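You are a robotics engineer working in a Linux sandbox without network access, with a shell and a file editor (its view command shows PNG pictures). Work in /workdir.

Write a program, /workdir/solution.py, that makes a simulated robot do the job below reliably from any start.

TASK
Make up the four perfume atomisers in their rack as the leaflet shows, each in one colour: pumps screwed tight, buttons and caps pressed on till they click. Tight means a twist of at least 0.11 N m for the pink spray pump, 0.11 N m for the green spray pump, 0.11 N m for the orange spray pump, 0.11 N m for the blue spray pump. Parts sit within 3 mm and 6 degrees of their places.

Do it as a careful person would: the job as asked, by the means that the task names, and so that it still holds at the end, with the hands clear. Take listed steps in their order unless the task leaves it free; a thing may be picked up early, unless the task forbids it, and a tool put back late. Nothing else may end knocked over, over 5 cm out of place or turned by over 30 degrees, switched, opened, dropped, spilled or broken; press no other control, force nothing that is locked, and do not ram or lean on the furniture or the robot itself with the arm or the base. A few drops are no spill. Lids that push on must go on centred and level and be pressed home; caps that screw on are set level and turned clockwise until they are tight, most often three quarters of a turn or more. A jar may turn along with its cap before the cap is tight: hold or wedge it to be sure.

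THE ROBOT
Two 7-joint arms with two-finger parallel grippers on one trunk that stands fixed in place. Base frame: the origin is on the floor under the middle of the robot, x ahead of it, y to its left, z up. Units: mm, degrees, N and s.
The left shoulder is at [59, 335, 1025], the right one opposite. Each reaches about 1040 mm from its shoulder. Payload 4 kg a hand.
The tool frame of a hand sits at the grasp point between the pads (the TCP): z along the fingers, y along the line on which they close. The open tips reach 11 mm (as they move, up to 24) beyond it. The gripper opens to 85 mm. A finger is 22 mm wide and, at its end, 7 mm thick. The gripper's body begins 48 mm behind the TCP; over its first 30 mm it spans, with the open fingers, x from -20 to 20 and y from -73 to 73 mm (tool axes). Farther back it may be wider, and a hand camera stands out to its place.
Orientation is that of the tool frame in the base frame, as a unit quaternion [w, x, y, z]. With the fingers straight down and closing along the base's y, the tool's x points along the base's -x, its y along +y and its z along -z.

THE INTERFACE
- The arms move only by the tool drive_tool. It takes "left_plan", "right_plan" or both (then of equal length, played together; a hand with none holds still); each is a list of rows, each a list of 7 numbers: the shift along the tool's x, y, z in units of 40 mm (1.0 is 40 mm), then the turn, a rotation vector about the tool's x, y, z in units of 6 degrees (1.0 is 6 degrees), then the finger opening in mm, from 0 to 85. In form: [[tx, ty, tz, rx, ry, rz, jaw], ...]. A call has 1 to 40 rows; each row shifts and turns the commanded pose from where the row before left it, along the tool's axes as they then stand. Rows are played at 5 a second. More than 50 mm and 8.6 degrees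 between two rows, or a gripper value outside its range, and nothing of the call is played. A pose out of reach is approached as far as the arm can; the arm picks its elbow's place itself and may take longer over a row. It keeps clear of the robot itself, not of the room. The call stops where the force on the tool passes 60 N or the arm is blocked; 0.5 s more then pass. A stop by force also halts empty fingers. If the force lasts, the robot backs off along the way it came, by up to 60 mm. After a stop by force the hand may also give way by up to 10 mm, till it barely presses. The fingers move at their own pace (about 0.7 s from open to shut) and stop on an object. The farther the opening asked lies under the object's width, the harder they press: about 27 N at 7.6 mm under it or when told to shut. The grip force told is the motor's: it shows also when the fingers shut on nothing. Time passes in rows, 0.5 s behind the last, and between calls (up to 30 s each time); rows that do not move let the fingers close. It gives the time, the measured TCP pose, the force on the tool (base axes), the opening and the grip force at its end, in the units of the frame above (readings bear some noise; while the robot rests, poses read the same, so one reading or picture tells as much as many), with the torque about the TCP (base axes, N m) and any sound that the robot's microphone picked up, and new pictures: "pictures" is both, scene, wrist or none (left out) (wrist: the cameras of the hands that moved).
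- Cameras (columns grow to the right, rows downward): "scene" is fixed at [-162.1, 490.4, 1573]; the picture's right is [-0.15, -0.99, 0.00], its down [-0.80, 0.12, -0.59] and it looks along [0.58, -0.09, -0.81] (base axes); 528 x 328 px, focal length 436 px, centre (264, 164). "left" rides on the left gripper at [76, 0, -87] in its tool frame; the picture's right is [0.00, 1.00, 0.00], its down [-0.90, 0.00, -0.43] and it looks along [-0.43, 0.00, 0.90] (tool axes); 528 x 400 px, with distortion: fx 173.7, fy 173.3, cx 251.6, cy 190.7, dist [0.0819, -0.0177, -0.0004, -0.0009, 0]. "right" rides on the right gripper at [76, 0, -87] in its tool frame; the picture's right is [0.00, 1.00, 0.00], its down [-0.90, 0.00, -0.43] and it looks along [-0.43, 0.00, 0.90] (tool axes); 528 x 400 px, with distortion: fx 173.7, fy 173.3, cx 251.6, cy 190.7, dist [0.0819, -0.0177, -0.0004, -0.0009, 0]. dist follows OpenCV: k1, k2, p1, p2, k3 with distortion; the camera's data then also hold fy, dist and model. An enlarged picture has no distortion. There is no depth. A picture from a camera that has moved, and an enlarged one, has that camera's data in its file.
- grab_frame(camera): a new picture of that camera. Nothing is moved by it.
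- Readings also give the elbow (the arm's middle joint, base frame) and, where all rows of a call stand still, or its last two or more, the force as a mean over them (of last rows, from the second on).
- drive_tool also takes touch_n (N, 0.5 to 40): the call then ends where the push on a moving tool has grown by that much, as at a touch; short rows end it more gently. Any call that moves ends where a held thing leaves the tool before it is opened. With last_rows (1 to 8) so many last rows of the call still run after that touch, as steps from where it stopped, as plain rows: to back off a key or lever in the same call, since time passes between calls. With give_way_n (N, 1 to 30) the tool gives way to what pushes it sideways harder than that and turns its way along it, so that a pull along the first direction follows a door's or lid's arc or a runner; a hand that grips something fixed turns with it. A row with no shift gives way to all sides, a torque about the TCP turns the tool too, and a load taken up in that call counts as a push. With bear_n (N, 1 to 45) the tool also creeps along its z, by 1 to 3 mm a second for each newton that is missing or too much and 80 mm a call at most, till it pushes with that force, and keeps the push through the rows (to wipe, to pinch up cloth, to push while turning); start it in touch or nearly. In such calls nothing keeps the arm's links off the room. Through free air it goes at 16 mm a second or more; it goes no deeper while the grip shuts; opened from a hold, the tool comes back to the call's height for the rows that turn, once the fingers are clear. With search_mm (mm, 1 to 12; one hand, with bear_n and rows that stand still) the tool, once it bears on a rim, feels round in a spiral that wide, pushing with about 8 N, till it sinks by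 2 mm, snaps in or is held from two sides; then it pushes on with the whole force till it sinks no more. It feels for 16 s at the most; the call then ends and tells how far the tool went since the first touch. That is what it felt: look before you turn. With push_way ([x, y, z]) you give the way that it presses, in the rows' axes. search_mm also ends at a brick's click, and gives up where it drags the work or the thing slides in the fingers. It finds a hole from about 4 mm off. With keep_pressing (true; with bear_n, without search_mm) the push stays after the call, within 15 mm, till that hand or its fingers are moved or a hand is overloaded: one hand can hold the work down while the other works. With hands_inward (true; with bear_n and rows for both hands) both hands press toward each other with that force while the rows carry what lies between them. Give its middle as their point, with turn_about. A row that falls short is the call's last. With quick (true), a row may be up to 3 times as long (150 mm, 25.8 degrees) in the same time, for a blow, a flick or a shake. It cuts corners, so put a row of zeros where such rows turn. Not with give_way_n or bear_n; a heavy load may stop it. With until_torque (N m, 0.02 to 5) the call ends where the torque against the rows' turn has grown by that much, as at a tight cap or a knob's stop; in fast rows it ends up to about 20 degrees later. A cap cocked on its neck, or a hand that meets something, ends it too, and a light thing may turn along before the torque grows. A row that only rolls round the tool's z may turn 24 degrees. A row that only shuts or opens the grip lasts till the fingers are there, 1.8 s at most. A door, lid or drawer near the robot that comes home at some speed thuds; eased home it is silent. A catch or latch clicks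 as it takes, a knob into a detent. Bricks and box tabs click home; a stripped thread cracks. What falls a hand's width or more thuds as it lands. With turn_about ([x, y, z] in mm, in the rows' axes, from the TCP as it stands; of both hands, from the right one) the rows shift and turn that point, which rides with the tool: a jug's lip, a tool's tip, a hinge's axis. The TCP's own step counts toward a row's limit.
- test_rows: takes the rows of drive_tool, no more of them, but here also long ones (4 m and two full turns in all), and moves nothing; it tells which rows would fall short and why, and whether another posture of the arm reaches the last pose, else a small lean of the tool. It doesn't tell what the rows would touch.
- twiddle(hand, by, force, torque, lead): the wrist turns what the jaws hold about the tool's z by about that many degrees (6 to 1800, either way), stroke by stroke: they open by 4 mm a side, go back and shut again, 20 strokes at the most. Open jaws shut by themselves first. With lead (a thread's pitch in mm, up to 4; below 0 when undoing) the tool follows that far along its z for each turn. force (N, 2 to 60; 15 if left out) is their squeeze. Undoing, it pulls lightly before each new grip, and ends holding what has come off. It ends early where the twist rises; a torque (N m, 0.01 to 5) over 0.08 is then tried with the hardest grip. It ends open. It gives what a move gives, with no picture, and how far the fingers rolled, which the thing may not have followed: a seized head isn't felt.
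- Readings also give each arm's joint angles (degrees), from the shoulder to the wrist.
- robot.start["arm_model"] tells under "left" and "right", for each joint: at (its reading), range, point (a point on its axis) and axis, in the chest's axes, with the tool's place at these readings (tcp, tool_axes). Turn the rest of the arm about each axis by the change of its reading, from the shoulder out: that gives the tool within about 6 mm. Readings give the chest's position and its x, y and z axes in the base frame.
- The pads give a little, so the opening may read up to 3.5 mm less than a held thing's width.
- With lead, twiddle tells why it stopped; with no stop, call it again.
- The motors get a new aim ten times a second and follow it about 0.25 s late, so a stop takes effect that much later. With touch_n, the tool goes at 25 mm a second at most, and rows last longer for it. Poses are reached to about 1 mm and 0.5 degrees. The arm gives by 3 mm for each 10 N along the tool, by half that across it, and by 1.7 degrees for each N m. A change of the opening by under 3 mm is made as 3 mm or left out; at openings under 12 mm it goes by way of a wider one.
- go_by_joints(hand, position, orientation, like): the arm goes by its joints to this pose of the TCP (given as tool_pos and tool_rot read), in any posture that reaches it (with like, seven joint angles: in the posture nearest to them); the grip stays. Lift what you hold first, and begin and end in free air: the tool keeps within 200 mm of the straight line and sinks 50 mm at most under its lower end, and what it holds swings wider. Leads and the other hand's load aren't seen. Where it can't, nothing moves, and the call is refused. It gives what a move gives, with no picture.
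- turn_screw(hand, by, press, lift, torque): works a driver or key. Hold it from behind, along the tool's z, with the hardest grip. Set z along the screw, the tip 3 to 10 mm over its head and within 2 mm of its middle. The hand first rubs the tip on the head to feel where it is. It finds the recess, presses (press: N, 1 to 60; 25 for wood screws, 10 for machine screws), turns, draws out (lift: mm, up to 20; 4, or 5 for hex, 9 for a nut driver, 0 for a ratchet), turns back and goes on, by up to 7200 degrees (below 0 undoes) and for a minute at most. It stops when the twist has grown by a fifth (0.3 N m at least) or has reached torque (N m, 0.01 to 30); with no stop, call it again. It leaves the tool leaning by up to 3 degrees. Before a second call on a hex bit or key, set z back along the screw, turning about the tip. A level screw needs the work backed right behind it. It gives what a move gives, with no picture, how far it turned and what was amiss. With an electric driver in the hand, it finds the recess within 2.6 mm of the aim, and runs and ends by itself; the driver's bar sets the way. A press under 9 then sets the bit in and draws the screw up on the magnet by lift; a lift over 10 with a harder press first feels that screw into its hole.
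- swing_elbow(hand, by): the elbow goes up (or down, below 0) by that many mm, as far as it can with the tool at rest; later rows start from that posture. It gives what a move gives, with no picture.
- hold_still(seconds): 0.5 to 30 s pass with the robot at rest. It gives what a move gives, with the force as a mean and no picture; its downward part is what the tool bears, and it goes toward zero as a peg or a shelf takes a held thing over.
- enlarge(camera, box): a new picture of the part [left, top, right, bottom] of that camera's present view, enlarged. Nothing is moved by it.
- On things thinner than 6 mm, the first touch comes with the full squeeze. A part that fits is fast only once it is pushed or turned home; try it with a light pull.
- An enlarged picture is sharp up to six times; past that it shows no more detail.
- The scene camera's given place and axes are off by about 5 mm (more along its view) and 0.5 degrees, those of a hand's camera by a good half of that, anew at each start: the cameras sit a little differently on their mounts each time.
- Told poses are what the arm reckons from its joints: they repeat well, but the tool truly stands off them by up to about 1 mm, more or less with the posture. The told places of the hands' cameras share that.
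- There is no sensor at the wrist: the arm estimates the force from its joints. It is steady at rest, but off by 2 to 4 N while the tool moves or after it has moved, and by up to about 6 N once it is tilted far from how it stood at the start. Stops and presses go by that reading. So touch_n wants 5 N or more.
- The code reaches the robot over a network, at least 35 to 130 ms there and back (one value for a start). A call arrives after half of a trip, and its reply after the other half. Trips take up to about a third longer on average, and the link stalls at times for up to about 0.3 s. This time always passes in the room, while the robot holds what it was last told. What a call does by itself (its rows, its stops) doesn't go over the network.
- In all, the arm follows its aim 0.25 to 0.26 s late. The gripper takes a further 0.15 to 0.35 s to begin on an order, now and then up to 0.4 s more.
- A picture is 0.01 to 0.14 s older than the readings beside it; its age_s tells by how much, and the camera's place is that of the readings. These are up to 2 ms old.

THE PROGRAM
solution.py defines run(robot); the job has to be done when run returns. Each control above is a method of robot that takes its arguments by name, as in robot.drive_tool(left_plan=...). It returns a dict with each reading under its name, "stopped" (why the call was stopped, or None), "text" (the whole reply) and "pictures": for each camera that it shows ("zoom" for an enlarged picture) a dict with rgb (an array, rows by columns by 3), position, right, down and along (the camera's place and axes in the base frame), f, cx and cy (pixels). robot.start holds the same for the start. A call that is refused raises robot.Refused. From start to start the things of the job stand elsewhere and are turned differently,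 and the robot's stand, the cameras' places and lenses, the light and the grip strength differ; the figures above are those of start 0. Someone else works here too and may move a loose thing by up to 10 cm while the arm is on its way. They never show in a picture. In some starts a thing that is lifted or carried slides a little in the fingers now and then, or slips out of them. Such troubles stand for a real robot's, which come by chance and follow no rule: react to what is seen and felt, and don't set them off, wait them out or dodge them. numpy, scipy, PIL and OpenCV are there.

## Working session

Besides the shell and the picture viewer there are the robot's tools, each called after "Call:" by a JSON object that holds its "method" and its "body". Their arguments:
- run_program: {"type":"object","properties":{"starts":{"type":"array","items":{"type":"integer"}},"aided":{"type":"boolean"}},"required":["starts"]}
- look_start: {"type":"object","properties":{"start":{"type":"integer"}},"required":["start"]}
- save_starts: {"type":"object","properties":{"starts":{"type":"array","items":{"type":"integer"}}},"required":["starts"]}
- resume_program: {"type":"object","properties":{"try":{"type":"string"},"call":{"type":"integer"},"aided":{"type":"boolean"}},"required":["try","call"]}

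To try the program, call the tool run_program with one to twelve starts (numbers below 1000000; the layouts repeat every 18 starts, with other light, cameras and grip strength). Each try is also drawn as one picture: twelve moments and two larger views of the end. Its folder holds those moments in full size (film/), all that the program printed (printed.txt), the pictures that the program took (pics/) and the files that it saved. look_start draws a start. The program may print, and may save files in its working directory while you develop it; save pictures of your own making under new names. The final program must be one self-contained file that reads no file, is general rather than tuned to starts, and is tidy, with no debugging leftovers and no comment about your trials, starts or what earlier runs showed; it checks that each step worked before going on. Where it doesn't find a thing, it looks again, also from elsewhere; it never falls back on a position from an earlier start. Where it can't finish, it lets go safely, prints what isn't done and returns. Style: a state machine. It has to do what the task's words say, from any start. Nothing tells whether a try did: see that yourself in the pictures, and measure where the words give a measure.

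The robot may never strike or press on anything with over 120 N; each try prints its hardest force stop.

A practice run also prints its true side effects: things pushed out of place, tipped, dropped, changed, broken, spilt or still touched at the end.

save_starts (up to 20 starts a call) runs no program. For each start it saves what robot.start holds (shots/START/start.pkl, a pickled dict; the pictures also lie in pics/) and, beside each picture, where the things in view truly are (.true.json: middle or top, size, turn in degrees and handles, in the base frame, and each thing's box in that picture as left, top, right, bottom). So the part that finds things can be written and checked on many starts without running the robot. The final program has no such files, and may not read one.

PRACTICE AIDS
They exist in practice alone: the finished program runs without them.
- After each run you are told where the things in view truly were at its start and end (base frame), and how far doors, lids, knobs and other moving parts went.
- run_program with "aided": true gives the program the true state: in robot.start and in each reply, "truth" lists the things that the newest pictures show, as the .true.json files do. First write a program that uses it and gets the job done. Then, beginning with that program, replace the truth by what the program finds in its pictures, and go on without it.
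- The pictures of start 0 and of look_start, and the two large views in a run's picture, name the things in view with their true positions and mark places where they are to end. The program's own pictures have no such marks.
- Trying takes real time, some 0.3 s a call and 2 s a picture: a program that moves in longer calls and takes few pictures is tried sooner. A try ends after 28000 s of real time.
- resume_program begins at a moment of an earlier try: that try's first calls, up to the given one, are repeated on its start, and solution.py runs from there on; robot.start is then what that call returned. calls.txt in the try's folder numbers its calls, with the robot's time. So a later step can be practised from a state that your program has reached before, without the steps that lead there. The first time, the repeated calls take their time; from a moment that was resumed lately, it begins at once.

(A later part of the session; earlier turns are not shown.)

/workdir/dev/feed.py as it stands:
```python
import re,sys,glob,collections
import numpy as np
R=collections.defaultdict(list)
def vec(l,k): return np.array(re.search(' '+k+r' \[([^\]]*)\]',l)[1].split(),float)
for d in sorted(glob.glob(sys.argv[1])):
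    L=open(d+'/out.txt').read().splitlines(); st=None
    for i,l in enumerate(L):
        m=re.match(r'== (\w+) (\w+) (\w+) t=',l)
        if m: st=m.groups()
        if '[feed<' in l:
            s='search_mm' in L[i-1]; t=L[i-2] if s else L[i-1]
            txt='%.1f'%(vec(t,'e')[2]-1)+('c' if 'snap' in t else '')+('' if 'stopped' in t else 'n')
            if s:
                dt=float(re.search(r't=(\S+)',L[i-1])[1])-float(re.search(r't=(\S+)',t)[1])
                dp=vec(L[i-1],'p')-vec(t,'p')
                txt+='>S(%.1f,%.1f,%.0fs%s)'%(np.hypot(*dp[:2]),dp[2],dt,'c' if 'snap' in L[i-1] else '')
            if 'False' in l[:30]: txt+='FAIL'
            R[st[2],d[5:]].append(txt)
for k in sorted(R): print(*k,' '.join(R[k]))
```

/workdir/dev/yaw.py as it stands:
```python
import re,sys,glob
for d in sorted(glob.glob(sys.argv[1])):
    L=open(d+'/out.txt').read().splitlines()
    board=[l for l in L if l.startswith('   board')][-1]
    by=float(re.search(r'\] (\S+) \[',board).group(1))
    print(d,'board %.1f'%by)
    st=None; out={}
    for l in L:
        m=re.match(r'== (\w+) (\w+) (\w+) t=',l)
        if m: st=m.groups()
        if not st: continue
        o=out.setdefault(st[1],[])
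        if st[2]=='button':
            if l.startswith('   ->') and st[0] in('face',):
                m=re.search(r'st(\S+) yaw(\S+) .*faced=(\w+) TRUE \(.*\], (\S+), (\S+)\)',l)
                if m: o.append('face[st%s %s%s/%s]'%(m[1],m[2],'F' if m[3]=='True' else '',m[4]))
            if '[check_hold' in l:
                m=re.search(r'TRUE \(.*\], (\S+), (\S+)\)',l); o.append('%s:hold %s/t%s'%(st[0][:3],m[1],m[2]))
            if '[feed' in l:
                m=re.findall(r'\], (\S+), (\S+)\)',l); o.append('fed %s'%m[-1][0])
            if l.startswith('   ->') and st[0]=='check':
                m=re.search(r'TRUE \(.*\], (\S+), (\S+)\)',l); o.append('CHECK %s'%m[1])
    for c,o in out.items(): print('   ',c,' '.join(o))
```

Call:
{"method": "run_program", "body": {"starts": [18,19,20,21,23,27,31,32,33,34,29,35], "aided": true}}

```text
start 18: the program ran to its end; ended at 1379 s after 732 calls; force stops 0; side effects: none; picture: runs/018_start18/film.png
truly, at the start (base frame, mm): pink perfume vial middle [362.0, 533.0, 788.0], turned 48.0 degrees; green perfume vial middle [151.0, 631.0, 788.0], turned 53.0 degrees; orange perfume vial middle [499.0, 302.0, 788.0], turned -168.0 degrees; blue perfume vial middle [396.0, 701.0, 788.0], turned 51.0 degrees; pink spray pump middle [664.0, 334.0, 798.0], turned -45.0 degrees; pink spray button middle [190.0, 601.0, 763.0], turned 147.0 degrees; pink atomiser cap middle [670.0, 408.0, 771.0], turned 91.0 degrees; green spray pump middle [742.0, 257.0, 798.0], turned -45.0 degrees; green spray button middle [476.0, 453.0, 763.0], turned -22.0 degrees; green atomiser cap middle [418.0, 402.0, 771.0], turned -92.0 degrees; orange spray pump middle [625.0, 373.0, 798.0], turned -45.0 degrees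; orange spray button middle [336.0, 793.0, 763.0], turned 70.0 degrees; orange atomiser cap middle [489.0, 371.0, 771.0], turned -130.0 degrees; blue spray pump middle [703.0, 295.0, 798.0], turned -45.0 degrees; blue spray button middle [337.0, 678.0, 763.0], turned 0.0 degrees; blue atomiser cap middle [843.0, 255.0, 753.0], turned -23.0 degrees
truly, at the end (base frame, mm): pink perfume vial middle [445.0, 580.0, 798.0], turned -46.0 degrees; green perfume vial middle [490.0, 534.0, 798.0], turned -45.0 degrees; orange perfume vial middle [535.0, 489.0, 798.0], turned -46.0 degrees; blue perfume vial middle [580.0, 443.0, 798.0], turned -47.0 degrees; pink spray pump middle [445.0, 580.0, 814.0], turned -12.0 degrees; pink spray button middle [445.0, 580.0, 849.0], turned -44.0 degrees; pink atomiser cap middle [445.0, 580.0, 847.0], turned 95.0 degrees; green spray pump middle [490.0, 534.0, 814.0], turned -16.0 degrees; green spray button middle [490.0, 534.0, 849.0], turned 158.0 degrees; green atomiser cap middle [490.0, 534.0, 847.0], turned -82.0 degrees; orange spray pump middle [535.0, 489.0, 814.0], turned -27.0 degrees; orange spray button middle [535.0, 489.0, 849.0], turned -45.0 degrees; orange atomiser cap middle [535.0, 489.0, 847.0], turned -112.0 degrees; blue spray pump middle [580.0, 443.0, 814.0], turned -34.0 degrees; blue spray button middle [580.0, 443.0, 849.0], turned -49.0 degrees; blue atomiser cap middle [580.0, 443.0, 847.0], turned 34.0 degrees
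Not done: the green button; it doesn't face the front.

start 19: the program ran to its end; ended at 1390 s after 741 calls; force stops 0; side effects: none; picture: runs/018_start19/film.png
truly, at the start (base frame, mm): pink perfume vial middle [565.0, 176.0, 788.0], turned 121.0 degrees; green perfume vial middle [636.0, 12.0, 788.0], turned 62.0 degrees; orange perfume vial middle [551.0, -60.0, 788.0], turned 47.0 degrees; blue perfume vial middle [670.0, 191.0, 788.0], turned 89.0 degrees; pink spray pump middle [706.0, -333.0, 798.0], turned -90.0 degrees; pink atomiser cap middle [560.0, -214.0, 771.0], turned -130.0 degrees; green spray pump middle [706.0, -443.0, 798.0], turned -90.0 degrees; green spray button middle [623.0, 236.0, 763.0], turned 175.0 degrees; green atomiser cap middle [755.0, -305.0, 771.0], turned 46.0 degrees; orange spray pump middle [706.0, -278.0, 798.0], turned -90.0 degrees; orange spray button middle [558.0, 240.0, 763.0], turned 33.0 degrees; orange atomiser cap middle [658.0, -414.0, 771.0], turned -179.0 degrees; blue spray pump middle [706.0, -388.0, 798.0], turned -90.0 degrees; blue spray button middle [551.0, -111.0, 763.0], turned -72.0 degrees; blue atomiser cap middle [606.0, -348.0, 771.0], turned 21.0 degrees
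truly, at the end (base frame, mm): pink perfume vial middle [725.0, -4.0, 798.0], turned -90.0 degrees; green perfume vial middle [725.0, -69.0, 798.0], turned -91.0 degrees; orange perfume vial middle [725.0, -132.0, 798.0], turned -91.0 degrees; blue perfume vial middle [725.0, -197.0, 798.0], turned -90.0 degrees; pink spray pump middle [725.0, -4.0, 814.0], turned -63.0 degrees; pink atomiser cap middle [725.0, -4.0, 847.0], turned -119.0 degrees; green spray pump middle [725.0, -69.0, 814.0], turned -52.0 degrees; green atomiser cap middle [725.0, -69.0, 847.0], turned 64.0 degrees; orange spray pump middle [725.0, -132.0, 814.0], turned -74.0 degrees; orange spray button middle [725.0, -132.0, 849.0], turned -90.0 degrees; orange atomiser cap middle [725.0, -132.0, 847.0], turned -148.0 degrees; blue spray pump middle [725.0, -197.0, 814.0], turned -78.0 degrees; blue spray button middle [725.0, -197.0, 849.0], turned -91.0 degrees; blue atomiser cap middle [725.0, -197.0, 847.0], turned 37.0 degrees; purple pyjama shorts middle [840.0, 486.0, 773.0], its own corners (two of the hem, then the upper outer ends) [[794.0, 496.0, 741.0], [803.0, 367.0, 741.0], [907.0, 368.0, 746.0], [933.0, 516.0, 742.0]], the middle of its top edge [860.0, 410.0, 741.0], 18% lying open
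green vial, INSERT: the left arm fell short
All four atomisers are made up.

start 20: the program ran to its end; ended at 1323 s after 751 calls; force stops 0; side effects: none; picture: runs/018_start20/film.png
truly, at the start (base frame, mm): pink perfume vial middle [681.0, 224.0, 788.0], turned 176.0 degrees; green perfume vial middle [627.0, 84.0, 788.0], turned -96.0 degrees; orange perfume vial middle [576.0, 209.0, 788.0], turned 141.0 degrees; blue perfume vial middle [758.0, 164.0, 788.0], turned 170.0 degrees; pink spray pump middle [706.0, -283.0, 798.0], turned -90.0 degrees; pink spray button middle [550.0, 2.0, 763.0], turned -145.0 degrees; pink atomiser cap middle [548.0, -210.0, 771.0], turned 46.0 degrees; green spray pump middle [706.0, -393.0, 798.0], turned -90.0 degrees; green spray button middle [747.0, 218.0, 763.0], turned -179.0 degrees; green atomiser cap middle [609.0, -300.0, 771.0], turned -47.0 degrees; orange spray pump middle [706.0, -228.0, 798.0], turned -90.0 degrees; orange spray button middle [586.0, 122.0, 763.0], turned -112.0 degrees; orange atomiser cap middle [538.0, -306.0, 771.0], turned -17.0 degrees; blue spray pump middle [706.0, -338.0, 798.0], turned -90.0 degrees; blue spray button middle [617.0, -44.0, 763.0], turned -106.0 degrees; blue atomiser cap middle [798.0, -293.0, 771.0], turned 168.0 degrees
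truly, at the end (base frame, mm): pink perfume vial middle [726.0, 46.0, 798.0], turned -90.0 degrees; green perfume vial middle [725.0, -19.0, 798.0], turned -90.0 degrees; orange perfume vial middle [724.0, -82.0, 798.0], turned -91.0 degrees; blue perfume vial middle [724.0, -146.0, 798.0], turned -90.0 degrees; pink spray pump middle [726.0, 46.0, 814.0], turned -61.0 degrees; pink spray button middle [726.0, 46.0, 849.0], turned -86.0 degrees; pink atomiser cap middle [726.0, 46.0, 847.0], turned 61.0 degrees; green spray pump middle [725.0, -19.0, 814.0], turned -64.0 degrees; green spray button middle [725.0, -19.0, 849.0], turned -90.0 degrees; green atomiser cap middle [725.0, -19.0, 847.0], turned -20.0 degrees; orange spray pump middle [724.0, -82.0, 814.0], turned -85.0 degrees; orange spray button middle [724.0, -82.0, 849.0], turned -90.0 degrees; orange atomiser cap middle [724.0, -82.0, 847.0], turned 4.0 degrees; blue spray pump middle [724.0, -146.0, 814.0], turned -75.0 degrees; blue spray button middle [724.0, -146.0, 849.0], turned -90.0 degrees; blue atomiser cap middle [724.0, -146.0, 847.0], turned -176.0 degrees
orange button, INSERT: the left arm was stopped: stopped in row 8 (left hand): the held thing left the tool; the commanded pose is now the measured one
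All four atomisers are made up.

start 21: the program ran to its end; ended at 1310 s after 735 calls; force stops 0; side effects: none; picture: runs/018_start21/film.png
truly, at the start (base frame, mm): pink perfume vial middle [337.0, 820.0, 788.0], turned 107.0 degrees; green perfume vial middle [272.0, 935.0, 754.0], turned 44.0 degrees; orange perfume vial middle [382.0, 571.0, 788.0], turned 67.0 degrees; blue perfume vial middle [225.0, 611.0, 788.0], turned -102.0 degrees; pink spray pump middle [664.0, 405.0, 798.0], turned -45.0 degrees; pink atomiser cap middle [719.0, 196.0, 753.0], turned 115.0 degrees; green spray pump middle [742.0, 327.0, 798.0], turned -45.0 degrees; green spray button middle [344.0, 649.0, 763.0], turned -36.0 degrees; green atomiser cap middle [451.0, 492.0, 771.0], turned 179.0 degrees; orange spray pump middle [625.0, 444.0, 798.0], turned -45.0 degrees; orange spray button middle [378.0, 621.0, 763.0], turned 127.0 degrees; orange atomiser cap middle [622.0, 580.0, 771.0], turned 91.0 degrees; blue spray pump middle [703.0, 366.0, 798.0], turned -45.0 degrees; blue spray button middle [351.0, 718.0, 763.0], turned 117.0 degrees; blue atomiser cap middle [774.0, 381.0, 771.0], turned -9.0 degrees; atomiser rack middle [506.0, 577.0, 772.0], turned -45.0 degrees
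truly, at the end (base frame, mm): pink perfume vial middle [446.0, 651.0, 798.0], turned -45.0 degrees; green perfume vial middle [490.0, 604.0, 798.0], turned -46.0 degrees; orange perfume vial middle [536.0, 559.0, 798.0], turned -46.0 degrees; blue perfume vial middle [581.0, 514.0, 798.0], turned -45.0 degrees; pink spray pump middle [446.0, 651.0, 814.0], turned -4.0 degrees; pink atomiser cap middle [446.0, 651.0, 847.0], turned -146.0 degrees; green spray pump middle [490.0, 604.0, 814.0], turned -11.0 degrees; green spray button middle [490.0, 604.0, 849.0], turned -45.0 degrees; green atomiser cap middle [490.0, 604.0, 847.0], turned -162.0 degrees; orange spray pump middle [536.0, 559.0, 814.0], turned -35.0 degrees; orange spray button middle [536.0, 559.0, 849.0], turned -45.0 degrees; orange atomiser cap middle [536.0, 559.0, 847.0], turned 102.0 degrees; blue spray pump middle [581.0, 514.0, 814.0], turned -24.0 degrees; blue spray button middle [581.0, 514.0, 849.0], turned -44.0 degrees; blue atomiser cap middle [581.0, 514.0, 847.0], turned -5.0 degrees; atomiser rack middle [507.0, 576.0, 772.0], turned -45.0 degrees
pink cap, PICK: the fingers met something
All four atomisers are made up.

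start 23: the program ran to its end; ended at 1335 s after 717 calls; force stops 0; side effects: none; picture: runs/018_start23/film.png
truly, at the start (base frame, mm): pink perfume vial middle [774.0, 197.0, 788.0], turned 34.0 degrees; green perfume vial middle [575.0, 80.0, 788.0], turned -119.0 degrees; orange perfume vial middle [731.0, 333.0, 788.0], turned 163.0 degrees; blue perfume vial middle [556.0, 193.0, 788.0], turned -61.0 degrees; pink spray pump middle [706.0, -233.0, 798.0], turned -90.0 degrees; pink spray button middle [603.0, 258.0, 763.0], turned 138.0 degrees; pink atomiser cap middle [799.0, -122.0, 771.0], turned 108.0 degrees; green spray pump middle [706.0, -343.0, 798.0], turned -90.0 degrees; green spray button middle [784.0, 310.0, 763.0], turned 119.0 degrees; green atomiser cap middle [626.0, -141.0, 771.0], turned 29.0 degrees; orange spray pump middle [706.0, -178.0, 798.0], turned -90.0 degrees; orange spray button middle [642.0, 191.0, 763.0], turned 109.0 degrees; orange atomiser cap middle [571.0, -65.0, 771.0], turned -12.0 degrees; blue spray pump middle [706.0, -288.0, 798.0], turned -90.0 degrees; blue spray button middle [716.0, 256.0, 763.0], turned 134.0 degrees; blue atomiser cap middle [631.0, -346.0, 771.0], turned -56.0 degrees
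truly, at the end (base frame, mm): pink perfume vial middle [725.0, 95.0, 798.0], turned -90.0 degrees; green perfume vial middle [726.0, 31.0, 798.0], turned -90.0 degrees; orange perfume vial middle [725.0, -33.0, 798.0], turned -90.0 degrees; blue perfume vial middle [725.0, -97.0, 798.0], turned -90.0 degrees; pink spray pump middle [725.0, 95.0, 814.0], turned -73.0 degrees; pink spray button middle [725.0, 95.0, 849.0], turned -89.0 degrees; pink atomiser cap middle [725.0, 95.0, 847.0], turned 126.0 degrees; green spray pump middle [726.0, 31.0, 814.0], turned -62.0 degrees; green spray button middle [726.0, 31.0, 849.0], turned -91.0 degrees; green atomiser cap middle [726.0, 31.0, 847.0], turned 42.0 degrees; orange spray pump middle [725.0, -33.0, 814.0], turned -82.0 degrees; orange spray button middle [725.0, -33.0, 849.0], turned -88.0 degrees; orange atomiser cap middle [725.0, -33.0, 847.0], turned -16.0 degrees; blue spray pump middle [725.0, -97.0, 814.0], turned -71.0 degrees; blue spray button middle [725.0, -97.0, 849.0], turned -90.0 degrees; blue atomiser cap middle [725.0, -97.0, 847.0], turned -36.0 degrees
All four atomisers are made up.

start 27: the program ran to its end; ended at 1204 s after 701 calls; force stops 0; side effects: none; picture: runs/018_start27/film.png
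truly, at the start (base frame, mm): pink perfume vial middle [408.0, 429.0, 788.0], turned -27.0 degrees; green perfume vial middle [359.0, 540.0, 788.0], turned -155.0 degrees; orange perfume vial middle [353.0, 719.0, 788.0], turned 26.0 degrees; blue perfume vial middle [297.0, 632.0, 788.0], turned -152.0 degrees; pink spray pump middle [699.0, 299.0, 798.0], turned -45.0 degrees; pink spray button middle [395.0, 570.0, 763.0], turned -132.0 degrees; pink atomiser cap middle [752.0, 366.0, 771.0], turned -2.0 degrees; green spray pump middle [777.0, 221.0, 798.0], turned -45.0 degrees; green spray button middle [414.0, 478.0, 763.0], turned -145.0 degrees; green atomiser cap middle [821.0, 252.0, 771.0], turned -163.0 degrees; orange spray pump middle [660.0, 338.0, 798.0], turned -45.0 degrees; orange spray button middle [327.0, 782.0, 746.0], turned 48.0 degrees; orange atomiser cap middle [767.0, 298.0, 771.0], turned -155.0 degrees; blue spray pump middle [738.0, 260.0, 798.0], turned -45.0 degrees; blue spray button middle [397.0, 651.0, 763.0], turned -51.0 degrees; blue atomiser cap middle [485.0, 331.0, 771.0], turned 103.0 degrees
truly, at the end (base frame, mm): pink perfume vial middle [480.0, 545.0, 798.0], turned -47.0 degrees; green perfume vial middle [525.0, 499.0, 798.0], turned -47.0 degrees; orange perfume vial middle [570.0, 454.0, 798.0], turned -45.0 degrees; blue perfume vial middle [615.0, 408.0, 798.0], turned -46.0 degrees; pink spray button middle [480.0, 545.0, 849.0], turned -52.0 degrees; pink atomiser cap middle [480.0, 545.0, 847.0], turned 25.0 degrees; green spray button middle [525.0, 499.0, 849.0], turned -45.0 degrees; green atomiser cap middle [525.0, 499.0, 847.0], turned -173.0 degrees; orange spray pump middle [570.0, 454.0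, 814.0], turned -30.0 degrees; orange spray button middle [570.0, 454.0, 849.0], turned -45.0 degrees; orange atomiser cap middle [570.0, 454.0, 847.0], turned 173.0 degrees; blue spray pump middle [615.0, 408.0, 814.0], turned -38.0 degrees; blue spray button middle [615.0, 408.0, 849.0], turned -45.0 degrees; blue atomiser cap middle [615.0, 408.0, 847.0], turned 111.0 degrees; atomiser rack middle [542.0, 471.0, 772.0], turned -46.0 degrees; atomiser work board middle [520.0, 450.0, 771.0], turned -45.0 degrees
orange button, PICK: no hand can take it
orange button, PICK: no hand can take it
Not done: the pink button; it doesn't face the front.

start 31: the program ran to its end; ended at 1445 s after 787 calls; force stops 0; side effects: none; picture: runs/018_start31/film.png
truly, at the start (base frame, mm): pink perfume vial middle [660.0, 345.0, 788.0], turned 86.0 degrees; green perfume vial middle [591.0, 395.0, 788.0], turned 130.0 degrees; orange perfume vial middle [645.0, 95.0, 788.0], turned 140.0 degrees; blue perfume vial middle [581.0, 141.0, 788.0], turned 98.0 degrees; pink spray pump middle [706.0, -133.0, 798.0], turned -90.0 degrees; pink spray button middle [654.0, -12.0, 763.0], turned 55.0 degrees; pink atomiser cap middle [754.0, -279.0, 753.0], turned 142.0 degrees; green spray pump middle [706.0, -243.0, 798.0], turned -90.0 degrees; green spray button middle [791.0, 346.0, 763.0], turned 10.0 degrees; green atomiser cap middle [588.0, 203.0, 771.0], turned -153.0 degrees; orange spray pump middle [706.0, -78.0, 798.0], turned -90.0 degrees; orange spray button middle [756.0, 378.0, 763.0], turned 13.0 degrees; orange atomiser cap middle [568.0, 2.0, 771.0], turned -133.0 degrees; blue spray pump middle [706.0, -188.0, 798.0], turned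 -90.0 degrees; blue spray button middle [631.0, 477.0, 745.0], turned 16.0 degrees; blue atomiser cap middle [570.0, -234.0, 771.0], turned 135.0 degrees
truly, at the end (base frame, mm): pink perfume vial middle [725.0, 196.0, 798.0], turned -91.0 degrees; green perfume vial middle [725.0, 132.0, 798.0], turned -92.0 degrees; orange perfume vial middle [724.0, 68.0, 798.0], turned -91.0 degrees; blue perfume vial middle [724.0, 4.0, 798.0], turned -91.0 degrees; pink spray pump middle [725.0, 196.0, 814.0], turned -68.0 degrees; pink spray button middle [725.0, 196.0, 849.0], turned -90.0 degrees; pink atomiser cap middle [725.0, 196.0, 847.0], turned 89.0 degrees; green spray pump middle [725.0, 132.0, 814.0], turned -72.0 degrees; green spray button middle [725.0, 132.0, 849.0], turned -89.0 degrees; green atomiser cap middle [725.0, 132.0, 847.0], turned -155.0 degrees; orange spray pump middle [724.0, 68.0, 814.0], turned -74.0 degrees; orange spray button middle [724.0, 68.0, 849.0], turned -91.0 degrees; orange atomiser cap middle [724.0, 68.0, 847.0], turned -127.0 degrees; blue spray pump middle [724.0, 4.0, 814.0], turned -78.0 degrees; blue spray button middle [724.0, 4.0, 849.0], turned -90.0 degrees; blue atomiser cap middle [724.0, 4.0, 847.0], turned 145.0 degrees
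orange vial, INSERT: the left arm was stopped: stopped in row 13 (left hand): the held thing left the tool; the commanded pose is now the measured one
orange button, INSERT: it is no longer in the fingers
All four atomisers are made up.

start 32: the program ran to its end; ended at 1443 s after 749 calls; force stops 0; side effects: none; picture: runs/018_start32/film.png
truly, at the start (base frame, mm): pink perfume vial middle [789.0, 109.0, 788.0], turned 22.0 degrees; green perfume vial middle [743.0, 254.0, 788.0], turned 9.0 degrees; orange perfume vial middle [724.0, 133.0, 788.0], turned -140.0 degrees; blue perfume vial middle [737.0, 201.0, 788.0], turned -149.0 degrees; pink spray pump middle [706.0, -333.0, 798.0], turned -90.0 degrees; pink spray button middle [651.0, -123.0, 763.0], turned -16.0 degrees; pink atomiser cap middle [622.0, -60.0, 771.0], turned -178.0 degrees; green spray pump middle [706.0, -443.0, 798.0], turned -90.0 degrees; green spray button middle [660.0, 278.0, 745.0], turned 71.0 degrees; green atomiser cap middle [634.0, -371.0, 771.0], turned 116.0 degrees; orange spray pump middle [706.0, -278.0, 798.0], turned -90.0 degrees; orange spray button middle [583.0, 5.0, 763.0], turned -29.0 degrees; orange atomiser cap middle [796.0, -342.0, 771.0], turned -72.0 degrees; blue spray pump middle [706.0, -388.0, 798.0], turned -90.0 degrees; blue spray button middle [580.0, 79.0, 763.0], turned 130.0 degrees; blue atomiser cap middle [573.0, -264.0, 771.0], turned 14.0 degrees
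truly, at the end (base frame, mm): pink perfume vial middle [725.0, -3.0, 798.0], turned -90.0 degrees; green perfume vial middle [725.0, -56.0, 801.0], turned -90.0 degrees; orange perfume vial middle [725.0, -131.0, 798.0], turned -91.0 degrees; blue perfume vial middle [724.0, -195.0, 798.0], turned -90.0 degrees; pink spray pump middle [725.0, -2.0, 814.0], turned -64.0 degrees; pink spray button middle [725.0, -2.0, 849.0], turned -89.0 degrees; pink atomiser cap middle [725.0, -2.0, 847.0], turned 178.0 degrees; green spray pump middle [725.0, -43.0, 811.0], turned -40.0 degrees; green spray button middle [731.0, -94.0, 791.0], turned 109.0 degrees; green atomiser cap middle [634.0, -371.0, 771.0], turned 116.0 degrees; orange spray pump middle [725.0, -131.0, 814.0], turned -74.0 degrees; orange spray button middle [725.0, -131.0, 849.0], turned -89.0 degrees; orange atomiser cap middle [725.0, -131.0, 847.0], turned -55.0 degrees; blue spray pump middle [724.0, -195.0, 814.0], turned -78.0 degrees; blue spray button middle [724.0, -195.0, 849.0], turned -91.0 degrees; blue atomiser cap middle [724.0, -195.0, 847.0], turned 25.0 degrees
green button, PRESS: the left arm fell short
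green button, CHECK: it isn't in its place
green button, PICK: it is no longer where it was
green button, PICK: it is no longer where it was
green button, PICK: it is no longer where it was
green button, PICK: it is no longer where it was
green button, PICK: it is no longer where it was
green button, PICK: it is no longer where it was
Not done: the green button; it is no longer where it was.
Not done: the green cap; it was not begun.

start 33: the program ran to its end; ended at 1531 s after 808 calls; force stops 0; side effects: none; picture: runs/018_start33/film.png
truly, at the start (base frame, mm): pink perfume vial middle [614.0, -1.0, 788.0], turned -109.0 degrees; green perfume vial middle [588.0, 291.0, 788.0], turned -139.0 degrees; orange perfume vial middle [643.0, -84.0, 788.0], turned -97.0 degrees; blue perfume vial middle [755.0, 245.0, 788.0], turned 121.0 degrees; pink spray pump middle [706.0, -233.0, 798.0], turned -90.0 degrees; pink spray button middle [668.0, 240.0, 763.0], turned -90.0 degrees; pink atomiser cap middle [784.0, -328.0, 771.0], turned 112.0 degrees; green spray pump middle [706.0, -343.0, 798.0], turned -90.0 degrees; green spray button middle [569.0, 223.0, 763.0], turned 80.0 degrees; green atomiser cap middle [569.0, -80.0, 771.0], turned 160.0 degrees; orange spray pump middle [706.0, -178.0, 798.0], turned -90.0 degrees; orange spray button middle [606.0, 353.0, 763.0], turned -24.0 degrees; orange atomiser cap middle [610.0, -413.0, 753.0], turned 139.0 degrees; blue spray pump middle [706.0, -288.0, 798.0], turned -90.0 degrees; blue spray button middle [607.0, 227.0, 763.0], turned 17.0 degrees; blue atomiser cap middle [630.0, -245.0, 771.0], turned 122.0 degrees
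truly, at the end (base frame, mm): pink perfume vial middle [725.0, 97.0, 798.0], turned -90.0 degrees; green perfume vial middle [725.0, 32.0, 798.0], turned -90.0 degrees; orange perfume vial middle [725.0, -31.0, 798.0], turned -90.0 degrees; blue perfume vial middle [725.0, -95.0, 798.0], turned -91.0 degrees; pink spray pump middle [725.0, 97.0, 814.0], turned -72.0 degrees; pink spray button middle [725.0, 97.0, 849.0], turned -90.0 degrees; pink atomiser cap middle [725.0, 97.0, 847.0], turned 143.0 degrees; green spray pump middle [725.0, 32.0, 814.0], turned -61.0 degrees; green spray button middle [725.0, 32.0, 849.0], turned -89.0 degrees; green atomiser cap middle [725.0, 32.0, 847.0], turned -178.0 degrees; orange spray pump middle [725.0, -31.0, 814.0], turned -82.0 degrees; orange spray button middle [725.0, -31.0, 848.0], turned -94.0 degrees; orange atomiser cap middle [725.0, -31.0, 847.0], turned -143.0 degrees; blue spray pump middle [725.0, -95.0, 814.0], turned -64.0 degrees; blue spray button middle [725.0, -95.0, 849.0], turned -89.0 degrees; blue atomiser cap middle [725.0, -95.0, 847.0], turned 127.0 degrees
blue vial, CHECK: it doesn't face the front
orange button, PRESS: the right arm fell short
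Not done: the orange button; it doesn't face the front.

start 34: the program ran to its end; ended at 1393 s after 786 calls; force stops 0; side effects: none; picture: runs/018_start34/film.png
truly, at the start (base frame, mm): pink perfume vial middle [551.0, 192.0, 788.0], turned 101.0 degrees; green perfume vial middle [805.0, 57.0, 788.0], turned -92.0 degrees; orange perfume vial middle [754.0, 186.0, 788.0], turned -166.0 degrees; blue perfume vial middle [589.0, 120.0, 788.0], turned -129.0 degrees; pink spray pump middle [706.0, -333.0, 798.0], turned -90.0 degrees; pink spray button middle [559.0, 77.0, 763.0], turned 151.0 degrees; pink atomiser cap middle [637.0, -215.0, 771.0], turned 29.0 degrees; green spray pump middle [706.0, -443.0, 798.0], turned -90.0 degrees; green spray button middle [770.0, 146.0, 763.0], turned 141.0 degrees; green atomiser cap middle [641.0, 12.0, 771.0], turned 156.0 degrees; orange spray pump middle [706.0, -278.0, 798.0], turned -90.0 degrees; orange spray button middle [624.0, -28.0, 763.0], turned 102.0 degrees; orange atomiser cap middle [550.0, -187.0, 771.0], turned 148.0 degrees; blue spray pump middle [706.0, -388.0, 798.0], turned -90.0 degrees; blue spray button middle [576.0, 242.0, 763.0], turned 177.0 degrees; blue atomiser cap middle [588.0, -142.0, 771.0], turned 13.0 degrees
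truly, at the end (base frame, mm): pink perfume vial middle [725.0, -5.0, 798.0], turned -91.0 degrees; green perfume vial middle [725.0, -69.0, 798.0], turned -91.0 degrees; orange perfume vial middle [724.0, -133.0, 798.0], turned -90.0 degrees; blue perfume vial middle [724.0, -197.0, 798.0], turned -90.0 degrees; pink spray pump middle [725.0, -5.0, 814.0], turned -64.0 degrees; pink spray button middle [725.0, -5.0, 849.0], turned -91.0 degrees; pink atomiser cap middle [725.0, -5.0, 847.0], turned 39.0 degrees; green spray button middle [725.0, -69.0, 849.0], turned -90.0 degrees; green atomiser cap middle [725.0, -69.0, 847.0], turned 148.0 degrees; orange spray pump middle [724.0, -133.0, 814.0], turned -73.0 degrees; orange spray button middle [724.0, -133.0, 849.0], turned -90.0 degrees; orange atomiser cap middle [724.0, -133.0, 847.0], turned 151.0 degrees; blue spray pump middle [724.0, -197.0, 814.0], turned -78.0 degrees; blue spray button middle [724.0, -197.0, 849.0], turned -90.0 degrees; blue atomiser cap middle [724.0, -197.0, 847.0], turned 9.0 degrees; purple pyjama shorts middle [840.0, 486.0, 773.0], its own corners (two of the hem, then the upper outer ends) [[794.0, 496.0, 741.0], [803.0, 367.0, 741.0], [907.0, 368.0, 746.0], [933.0, 516.0, 742.0]], the middle of its top edge [860.0, 410.0, 741.0], 18% lying open
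pink button, CHECK: it isn't in its place
All four atomisers are made up.

start 29: the program ran to its end; ended at 1513 s after 852 calls; force stops 0; side effects: none; picture: runs/018_start29/film.png
truly, at the start (base frame, mm): pink perfume vial middle [577.0, 77.0, 788.0], turned -169.0 degrees; green perfume vial middle [749.0, 168.0, 788.0], turned -179.0 degrees; orange perfume vial middle [642.0, 383.0, 754.0], turned 68.0 degrees; blue perfume vial middle [582.0, 133.0, 788.0], turned -74.0 degrees; pink spray pump middle [706.0, -283.0, 798.0], turned -90.0 degrees; pink atomiser cap middle [617.0, -14.0, 771.0], turned 108.0 degrees; green spray pump middle [706.0, -393.0, 798.0], turned -90.0 degrees; green spray button middle [785.0, -117.0, 763.0], turned 30.0 degrees; green atomiser cap middle [624.0, -75.0, 771.0], turned 165.0 degrees; orange spray pump middle [706.0, -228.0, 798.0], turned -90.0 degrees; orange spray button middle [602.0, 194.0, 763.0], turned 150.0 degrees; orange atomiser cap middle [588.0, -403.0, 771.0], turned 93.0 degrees; blue spray pump middle [706.0, -338.0, 798.0], turned -90.0 degrees; blue spray button middle [760.0, 240.0, 763.0], turned -73.0 degrees; blue atomiser cap middle [562.0, -155.0, 771.0], turned 42.0 degrees; atomiser work board middle [686.0, -50.0, 771.0], turned -90.0 degrees
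truly, at the end (base frame, mm): pink perfume vial middle [725.0, 46.0, 798.0], turned -91.0 degrees; green perfume vial middle [725.0, -18.0, 798.0], turned -91.0 degrees; orange perfume vial middle [724.0, -83.0, 798.0], turned -92.0 degrees; blue perfume vial middle [724.0, -147.0, 798.0], turned -90.0 degrees; pink spray pump middle [725.0, 46.0, 814.0], turned -61.0 degrees; pink atomiser cap middle [725.0, 46.0, 847.0], turned 107.0 degrees; green spray pump middle [725.0, -18.0, 814.0], turned -64.0 degrees; green atomiser cap middle [725.0, -18.0, 847.0], turned 167.0 degrees; orange spray pump middle [724.0, -83.0, 814.0], turned -86.0 degrees; orange spray button middle [724.0, -83.0, 849.0], turned -90.0 degrees; orange atomiser cap middle [724.0, -83.0, 847.0], turned 129.0 degrees; blue spray pump middle [724.0, -147.0, 814.0], turned -74.0 degrees; blue spray button middle [724.0, -147.0, 849.0], turned -89.0 degrees; blue atomiser cap middle [724.0, -147.0, 847.0], turned 43.0 degrees; purple pyjama shorts middle [840.0, 536.0, 773.0], its own corners (two of the hem, then the upper outer ends) [[794.0, 546.0, 741.0], [803.0, 417.0, 741.0], [907.0, 418.0, 746.0], [933.0, 566.0, 742.0]], the middle of its top edge [860.0, 460.0, 741.0], 18% lying open
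green button, CHECK: it isn't in its place
green button, PICK: the left arm has no way to [823.  21. 802.]
green button, PICK: the left arm has no way to [823.  21. 802.]
All four atomisers are made up.

start 35: the program ran to its end; ended at 1344 s after 724 calls; force stops 0; side effects: none; picture: runs/018_start35/film.png
truly, at the start (base frame, mm): pink perfume vial middle [565.0, -292.0, 788.0], turned -62.0 degrees; green perfume vial middle [750.0, -285.0, 788.0], turned 15.0 degrees; orange perfume vial middle [485.0, -297.0, 788.0], turned -177.0 degrees; blue perfume vial middle [775.0, -35.0, 754.0], turned -41.0 degrees; pink spray pump middle [405.0, -593.0, 798.0], turned -135.0 degrees; pink spray button middle [719.0, -217.0, 763.0], turned 26.0 degrees; pink atomiser cap middle [383.0, -517.0, 771.0], turned -158.0 degrees; green spray pump middle [328.0, -671.0, 798.0], turned -135.0 degrees; green spray button middle [627.0, -507.0, 763.0], turned -7.0 degrees; green atomiser cap middle [527.0, -347.0, 771.0], turned 20.0 degrees; orange spray pump middle [444.0, -554.0, 798.0], turned -135.0 degrees; orange spray button middle [832.0, -244.0, 763.0], turned 33.0 degrees; orange atomiser cap middle [243.0, -577.0, 771.0], turned -160.0 degrees; blue spray pump middle [367.0, -632.0, 798.0], turned -135.0 degrees; blue spray button middle [662.0, -191.0, 763.0], turned 168.0 degrees; blue atomiser cap middle [388.0, -675.0, 771.0], turned -65.0 degrees
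truly, at the end (base frame, mm): pink perfume vial middle [651.0, -373.0, 798.0], turned -137.0 degrees; green perfume vial middle [606.0, -418.0, 798.0], turned -134.0 degrees; orange perfume vial middle [561.0, -463.0, 798.0], turned -136.0 degrees; blue perfume vial middle [515.0, -507.0, 798.0], turned -135.0 degrees; pink spray pump middle [651.0, -373.0, 814.0], turned -96.0 degrees; pink spray button middle [651.0, -373.0, 849.0], turned -136.0 degrees; pink atomiser cap middle [651.0, -373.0, 847.0], turned -133.0 degrees; green spray pump middle [606.0, -418.0, 814.0], turned -98.0 degrees; green spray button middle [606.0, -418.0, 849.0], turned -134.0 degrees; green atomiser cap middle [606.0, -418.0, 847.0], turned 12.0 degrees; orange spray pump middle [561.0, -463.0, 814.0], turned -120.0 degrees; orange spray button middle [561.0, -463.0, 849.0], turned -134.0 degrees; orange atomiser cap middle [561.0, -463.0, 847.0], turned -24.0 degrees; blue spray pump middle [515.0, -507.0, 814.0], turned -111.0 degrees; blue spray button middle [515.0, -507.0, 849.0], turned -135.0 degrees; blue atomiser cap middle [515.0, -507.0, 847.0], turned -42.0 degrees
All four atomisers are made up.
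```

```bash
cd /workdir; cat > dev/seg.sh <<'E'
#!/bin/bash
# seg.sh run pattern nth before after [width]
n=$(grep -n "$2" runs/$1/out.txt | sed -n "${3}p" | cut -d: -f1)
sed -n "$((n-$4)),$((n+$5))p" runs/$1/out.txt | grep -v -e colour_share -e slide_onto -e 'take_in' | sed -E "s/ T \[[^]]*\]//; s/ q \[[^]]*\]//; s/, 'push_way': \[[^]]*\]//; s/stopped in row ([0-9]+) \([a-z ]*\): the force on the tool changed[^']*/TOUCH \1/; s/ +/ /g; s/the (left|right) tool //; s/ wall=.*//" | cut -c1-${6:-200}
E
chmod +x dev/seg.sh; python3 dev/yaw.py 'runs/018_*' | cut -c1-220; python3 dev/feed.py 'runs/018_*' | grep button
```

```text
runs/018_start18 board -44.9
    pink face[st0 147F/147.0] ins:hold -45.0/t0 fed -44.0 CHECK -44.0
    green face[st0 135F/-22.0] ins:hold 158.0/t0 fed 158.0 CHECK 158.0
    orange face[st0 69F/70.0] ins:hold -45.0/t0 fed -45.0 CHECK -45.0
    blue face[st0 0F/0.0] ins:hold -49.0/t0 fed -49.0 CHECK -49.0
runs/018_start19 board -90.0
    pink face[st0 155F/156.0] set:hold -90.0/t0 face[st0 -90F/-90.0] ins:hold -90.0/t0 fed -90.0 CHECK -90.0
    green face[st0 175F/175.0] ins:hold -91.0/t0 fed -91.0 CHECK -91.0
    orange face[st0 33F/33.0] ins:hold -89.0/t1 fed -89.0 CHECK -89.0
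    blue face[st0 -71F/-72.0] ins:hold -91.0/t0 fed -91.0 CHECK -91.0
runs/018_start20 board -89.9
    pink face[st0 -145F/-145.0] ins:hold -87.0/t1 fed -87.0 CHECK -86.0
    green face[st0 -178F/-179.0] ins:hold -90.0/t0 fed -90.0 CHECK -91.0
    orange face[st0 -112F/-112.0] face[st0 -103F/-104.0] ins:hold -90.0/t0 fed -90.0 CHECK -90.0
    blue face[st0 -105F/-106.0] ins:hold -90.0/t0 fed -90.0 CHECK -90.0
runs/018_start21 board -45.5
    pink face[st0 -133F/-133.0] ins:hold -45.0/t0 fed -45.0 CHECK -45.0
    green face[st0 -35F/-36.0] ins:hold -46.0/t0 fed -46.0 CHECK -45.0
    orange face[st0 126F/127.0] ins:hold -45.0/t0 fed -45.0 CHECK -45.0
    blue face[st0 117F/117.0] ins:hold -44.0/t0 fed -44.0 CHECK -44.0
runs/018_start23 board -90.0
    pink face[st0 138F/138.0] ins:hold -90.0/t0 fed -90.0 CHECK -90.0
    green face[st0 120F/119.0] set:hold -90.0/t0 face[st0 -90F/-90.0] ins:hold -91.0/t0 fed -91.0 CHECK -91.0
    orange face[st0 109F/109.0] ins:hold -90.0/t1 fed -90.0 CHECK -89.0
    blue face[st0 134F/134.0] set:hold -90.0/t1 face[st0 -89F/-90.0] ins:hold -90.0/t0 fed -90.0 CHECK -90.0
runs/018_start27 board -45.0
    pink face[st0 -132F/-132.0] ins:hold -53.0/t0 fed -53.0 CHECK -53.0
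    green face[st0 -145F/-145.0] ins:hold -45.0/t0 fed -45.0 CHECK -45.0
    orange face[st90 -29/48.0] face[st90 -108/48.0] face[st90 -38/48.0] set:hold 73.0/t15 face[st0 72F/72.0] ins:hold -45.0/t0 fed -45.0 CHECK -45.0
    blue face[st0 -51F/-51.0] ins:hold -45.0/t0 fed -45.0 CHECK -45.0
runs/018_start29 board -90.2
    pink face[st0 0/88.0] set:hold -143.0/t0 face[st0 -143F/-143.0] ins:hold -90.0/t0 fed -90.0 CHECK -91.0
    green face[st0 31F/30.0] set:hold -90.0/t1 face[st0 -90F/-91.0] ins:hold -90.0/t0 fed -90.0 face[st90 16/-62.0] face[st90 28/-62.0] face[st90 21/-62.0] set:hold 9.0/t90 face[st90 95/11.0] set:hold 16.0/t166 face[st18
    orange face[st0 150F/150.0] ins:hold -91.0/t0 fed -91.0 CHECK -90.0
    blue face[st0 -74F/-73.0] ins:hold -90.0/t1 fed -90.0 CHECK -90.0
runs/018_start31 board -90.3
    pink face[st0 55F/55.0] ins:hold -90.0/t0 fed -90.0 CHECK -90.0
    green face[st0 10F/10.0] ins:hold -89.0/t0 fed -89.0 CHECK -89.0
    orange face[st0 13F/12.0] face[st180 -0/-93.0] set:hold 162.0/t105 face[st90 37/155.0] set:hold 98.0/t15 face[st0 98F/99.0] ins:hold -90.0/t0 fed -90.0 CHECK -90.0
    blue face[st0 0/16.0] set:hold 125.0/t0 face[st0 125F/125.0] ins:hold -90.0/t0 fed -90.0 CHECK -90.0
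runs/018_start32 board -89.8
    pink face[st0 -16F/-16.0] ins:hold -89.0/t0 fed -89.0 CHECK -89.0
    green face[st0 73F/71.0] ins:hold -92.0/t0 fed -92.0 face[st180 -0/110.0] face[st180 0/109.0] face[st180 -0/109.0] face[st180 -0/109.0] face[st180 0/109.0] face[st180 -0/109.0]
    orange face[st0 -29F/-29.0] ins:hold -90.0/t0 fed -90.0 CHECK -90.0
    blue face[st0 130F/130.0] ins:hold -90.0/t0 fed -90.0 CHECK -90.0
runs/018_start33 board -89.8
    pink face[st0 -91F/-90.0] ins:hold -90.0/t0 fed -90.0 CHECK -89.0
    green face[st0 79F/80.0] ins:hold -89.0/t0 fed -89.0 CHECK -89.0
    orange face[st0 -25F/-24.0] ins:hold -90.0/t0 fed -90.0 CHECK -96.0 CHECK -93.0
    blue face[st0 18F/17.0] ins:hold -90.0/t1 fed -90.0 CHECK -89.0
runs/018_start34 board -90.0
    pink face[st0 150F/150.0] ins:hold -90.0/t0 fed -89.0 face[st90 53/157.0] set:hold 142.0/t90 face[st90 48/142.0] set:hold -89.0/t14 face[st0 -87F/-87.0] ins:hold -90.0/t0 fed -90.0 CHECK -91.0
    green face[st0 141F/141.0] set:hold -90.0/t1 face[st0 -90F/-90.0] ins:hold -90.0/t0 fed -91.0 CHECK -90.0
    orange face[st0 102F/102.0] ins:hold -90.0/t0 fed -90.0 CHECK -90.0
    blue face[st0 177F/177.0] ins:hold -90.0/t0 fed -90.0 CHECK -90.0
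runs/018_start35 board -135.1
    pink face[st0 26F/26.0] ins:hold -135.0/t0 fed -136.0 CHECK -136.0
    green face[st0 -7F/-7.0] ins:hold -135.0/t1 fed -135.0 CHECK -135.0
    orange face[st0 33F/33.0] ins:hold -135.0/t0 fed -135.0 CHECK -135.0
    blue face[st0 169F/168.0] ins:hold -135.0/t0 fed -135.0 CHECK -135.0
button 018_start18 0.5n 0.2n 0.5n 3.9>S(0.2,-4.6,2sc)
button 018_start19 4.1>S(0.7,-5.2,3sc) -0.1n 0.6n 4.7>S(0.6,-5.7,2sc)
button 018_start20 0.3n 3.2n>S(0.3,-5.1,3sc) 4.6>S(1.0,-5.4,2sc) 0.3n
button 018_start21 0.3n 0.2n 0.2n 2.3n>S(1.5,-5.7,17sc)
button 018_start23 0.6n 0.3n -0.7cn 0.2n
button 018_start27 0.3n 0.3n 0.0n 0.4n
button 018_start29 -0.7cn 1.1n -0.1n 0.3n 4.5>S(1.5,-5.7,5sc)
button 018_start31 4.6>S(0.7,-5.4,2sc) 0.2n 0.4n 0.5n
button 018_start32 -0.9cn -0.7n 0.3n 0.3n
button 018_start33 4.7>S(0.5,-6.0,3sc) 0.2n 0.7n 0.4n
button 018_start34 0.4n 2.7n>S(0.4,-0.9,2sc) 4.8>S(0.7,-5.5,2sc) 0.5n 5.1>S(0.7,-5.5,2sc)
button 018_start35 -0.1n -0.1n 5.6>S(0.4,-5.3,3sc) 0.3n
```

```bash
cd /workdir; dev/seg.sh 018_start32 "== pick green button" 1 1 42 230
```

```text
 -> green button mid[660.17 277.91 745.37] st0 yaw73 top-10 sc1.00 d5.5 faced=True TRUE ([660.0, 278.0, 745.0], 71.0, 0)
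== pick green button t=988.9
 [plan<pick] left pick[88. 30.] put[-75. 30.] final=True open29 cost41 goal[724.13 -67.56 842.87] held[-13.18 -0. 22.83] cpu0.7
 #507 drive l n28 t=996.5 p [661. 277.4 782.6] e [ 0.87 -0.51 -0.6 ] F [ 0.6 0. -0.6] g 29.2 0.0 
 #508 pic83 pick_green_button
 [settle<found_again] sup 0.77 green button mid[659.76 276.97 745.37] st0 yaw73 top90 sc1.00 d5.5 faced=True TRUE ([660.0, 278.0, 745.0], 71.0, 0) 
 #509 drive l n1 t=997.6 p [661.2 277.5 782.9] e [ 1.39 0.48 -0.25] F [ 0.4 0.1 -0.4] g 29.2 0.0 
 #510 drive l n5 t=999.2 p [661. 277.8 766.8] e [1.2 0.84 0.55] F [ 0.7 3.1 -1.6] g 29.2 0.0 {'touch_n': 9.0} 
 #511 drive l n1 t=1000.4 p [661.1 276.7 767.3] e [ 1.3 -0.26 1.05] F [1.2 2.6 0.3] g 12.9 41.9 
 #512 drive l n3 t=1001.7 p [660.6 277.3 786.1] e [ 0.79 0.33 -0.13] F [-1.2 0. -0.7] g 12.9 41.4 
== insert green button t=1001.7
 #513 drive l n28 t=1008.0 p [712.7 -23.9 907.2] e [ 0.42 -0. 0.59] F [ 0. -0.2 -0.3] g 12.9 41.5 
 #514 pic84 insert_green_button
 [seen_in_hand<check_hold] change [-4.19 -0.01 6.02] rot[-0. -0. 0.] mid[712.59 -23.52 877.97] 
 [check_hold<insert] held[-17.7 -0.01 29.89] TRUE ([713.0, -24.0, 886.0], -92.0, 0) 
 #515 pic85 insert_green_button
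 [locate_stack<sight_pocket] sup 0.81 n2 top818.2 d[ 0.37 -0.47 -0. ] r[ 0. 0. -0.1] 
 [sight_pocket<insert] d[ 0.37 -0.47 -0. ] 
 #516 drive l n8 t=1010.6 p [724.8 -67.8 890.2] e [0.24 0.6 0.36] F [ 1.1 -1.6 0.7] g 12.9 41.7 
 #517 drive l n1 t=1011.4 p [724.9 -68.2 889.2] e [0.6 0.78 0.81] F [ 0.2 -2. -0.1] g 12.9 41.6 
 #518 drive l n1 t=1012.2 p [724.6 -68.3 887.9] e [0.56 0.88 0.93] F [ 1.1 -0.4 0.5] g 12.9 41.8 
 #519 drive l n5 t=1013.9 p [723.9 -69.3 877.9] e [-0.14 -0.14 0.3 ] F [1.1 0.9 0.9] g 12.9 41.9 {'touch_n': 6.0} 
 [feed<insert] True TRUE [([724.0, -67.0, 814.0], -56.0, 0), ([724.0, -70.0, 857.0], -92.0, 0)] 
== press green button t=1013.9
 #520 drive l n8 t=1016.1 p [725. -69.5 875.9] e [ 0.96 -0.34 -1.7 ] F [-3.4 1. 14. ] g 12.9 41.9 {'bear_n': 14.0} 
 #521 drive l n8 t=1018.3 p [725.4 -70.6 875.2] e [ 0.4 -1.1 -0.7] F [-3.6 1.9 21.8] g 12.9 42.4 {'bear_n': 22.0} 
 #522 drive l n8 t=1020.5 p [726.7 -75.6 860.8] e [ 1.3 -5. -14.4] F [-0.7 -5.5 24.4] g 12.9 42.1 {'bear_n': 30.0} 
 #523 drive l n8 t=1022.7 p [728. -83.1 836.4] e [ 1.3 -7.5 -24.4] F [ 8.1 -15.8 31.2] g 12.9 42.0 {'bear_n': 36.0} 
 #524 drive l n1 t=1025.0 p [728.3 -84.5 836.8] e [ 0.3 -1.4 0.4] F [-1. 0.9 1.4] g 29.2 0.1 
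 #525 drive l n3 t=1026.2 p [722.1 -72.4 838.2] e [ -5.86 10.67 -33.18] F [ 0.3 -3.8 -1.4] g 29.9 2.0 
 #526 hold_ l n0 t=1027.3 p [722.3 -72. 838.4] e [ -5.66 11.07 -32.98] F [-0.1 -2.7 -1.5] g 29.9 2.2 {'seconds': 0.5} 
 #527 drive l n2 t=1028.3 p [730.2 -80.5 872.9] e [2.22 2.58 1.48] F [ 1.5 -0.2 -1. ] g 29.2 0.0 
green button, PRESS: the left arm fell short
== recover green button t=1028.3
 #528 hold_ l n0 t=1029.5 p [730. -80.5 872.8] e [-0.2 0. -0.1] F [ 1.3 -0.1 -1. ] g 29.2 0.0 {'seconds': 0.5} 
 #529 hold_ l n0 t=1030.6 p [730.1 -80.5 872.8] e [0.1 0. 0. ] F [ 1.1 -0.2 -1. ] g 29.2 0.0 {'seconds': 0.5} 
 #530 hold_ l n0 t=1031.7 p [730. -80.5 872.8] e [-0.1 0. 0. ] F [ 1.2 -0.1 -1.1] g 29.2 0.0 {'seconds': 0.5} 
 #531 drive l n1 t=1032.9 p [730.1 -80.5 872.8] e [0.1 0. 0. ] F [ 1.2 0. -0.9] g 39.1 0.0 
 #532 drive l n4 t=1034.5 p [729.5 -80. 913.4] e [-0.47 0.48 0.61] F [ 0.7 -0.3 0.2] g 39.1 0.0 
== check green button t=1034.5
 #533 drive l n23 t=1039.7 p [476.8 435.3 998. ] e [-0.09 0.63 -1.98] F [ 0.6 0.7 -0.2] g 39.1 0.0 
 #534 drive r n17 t=1043.7 p [583.3 -75.5 896. ] e [-0.04 0.64 -0.03] F [1.7 0.8 1.3] g 85.3 0.0 
```

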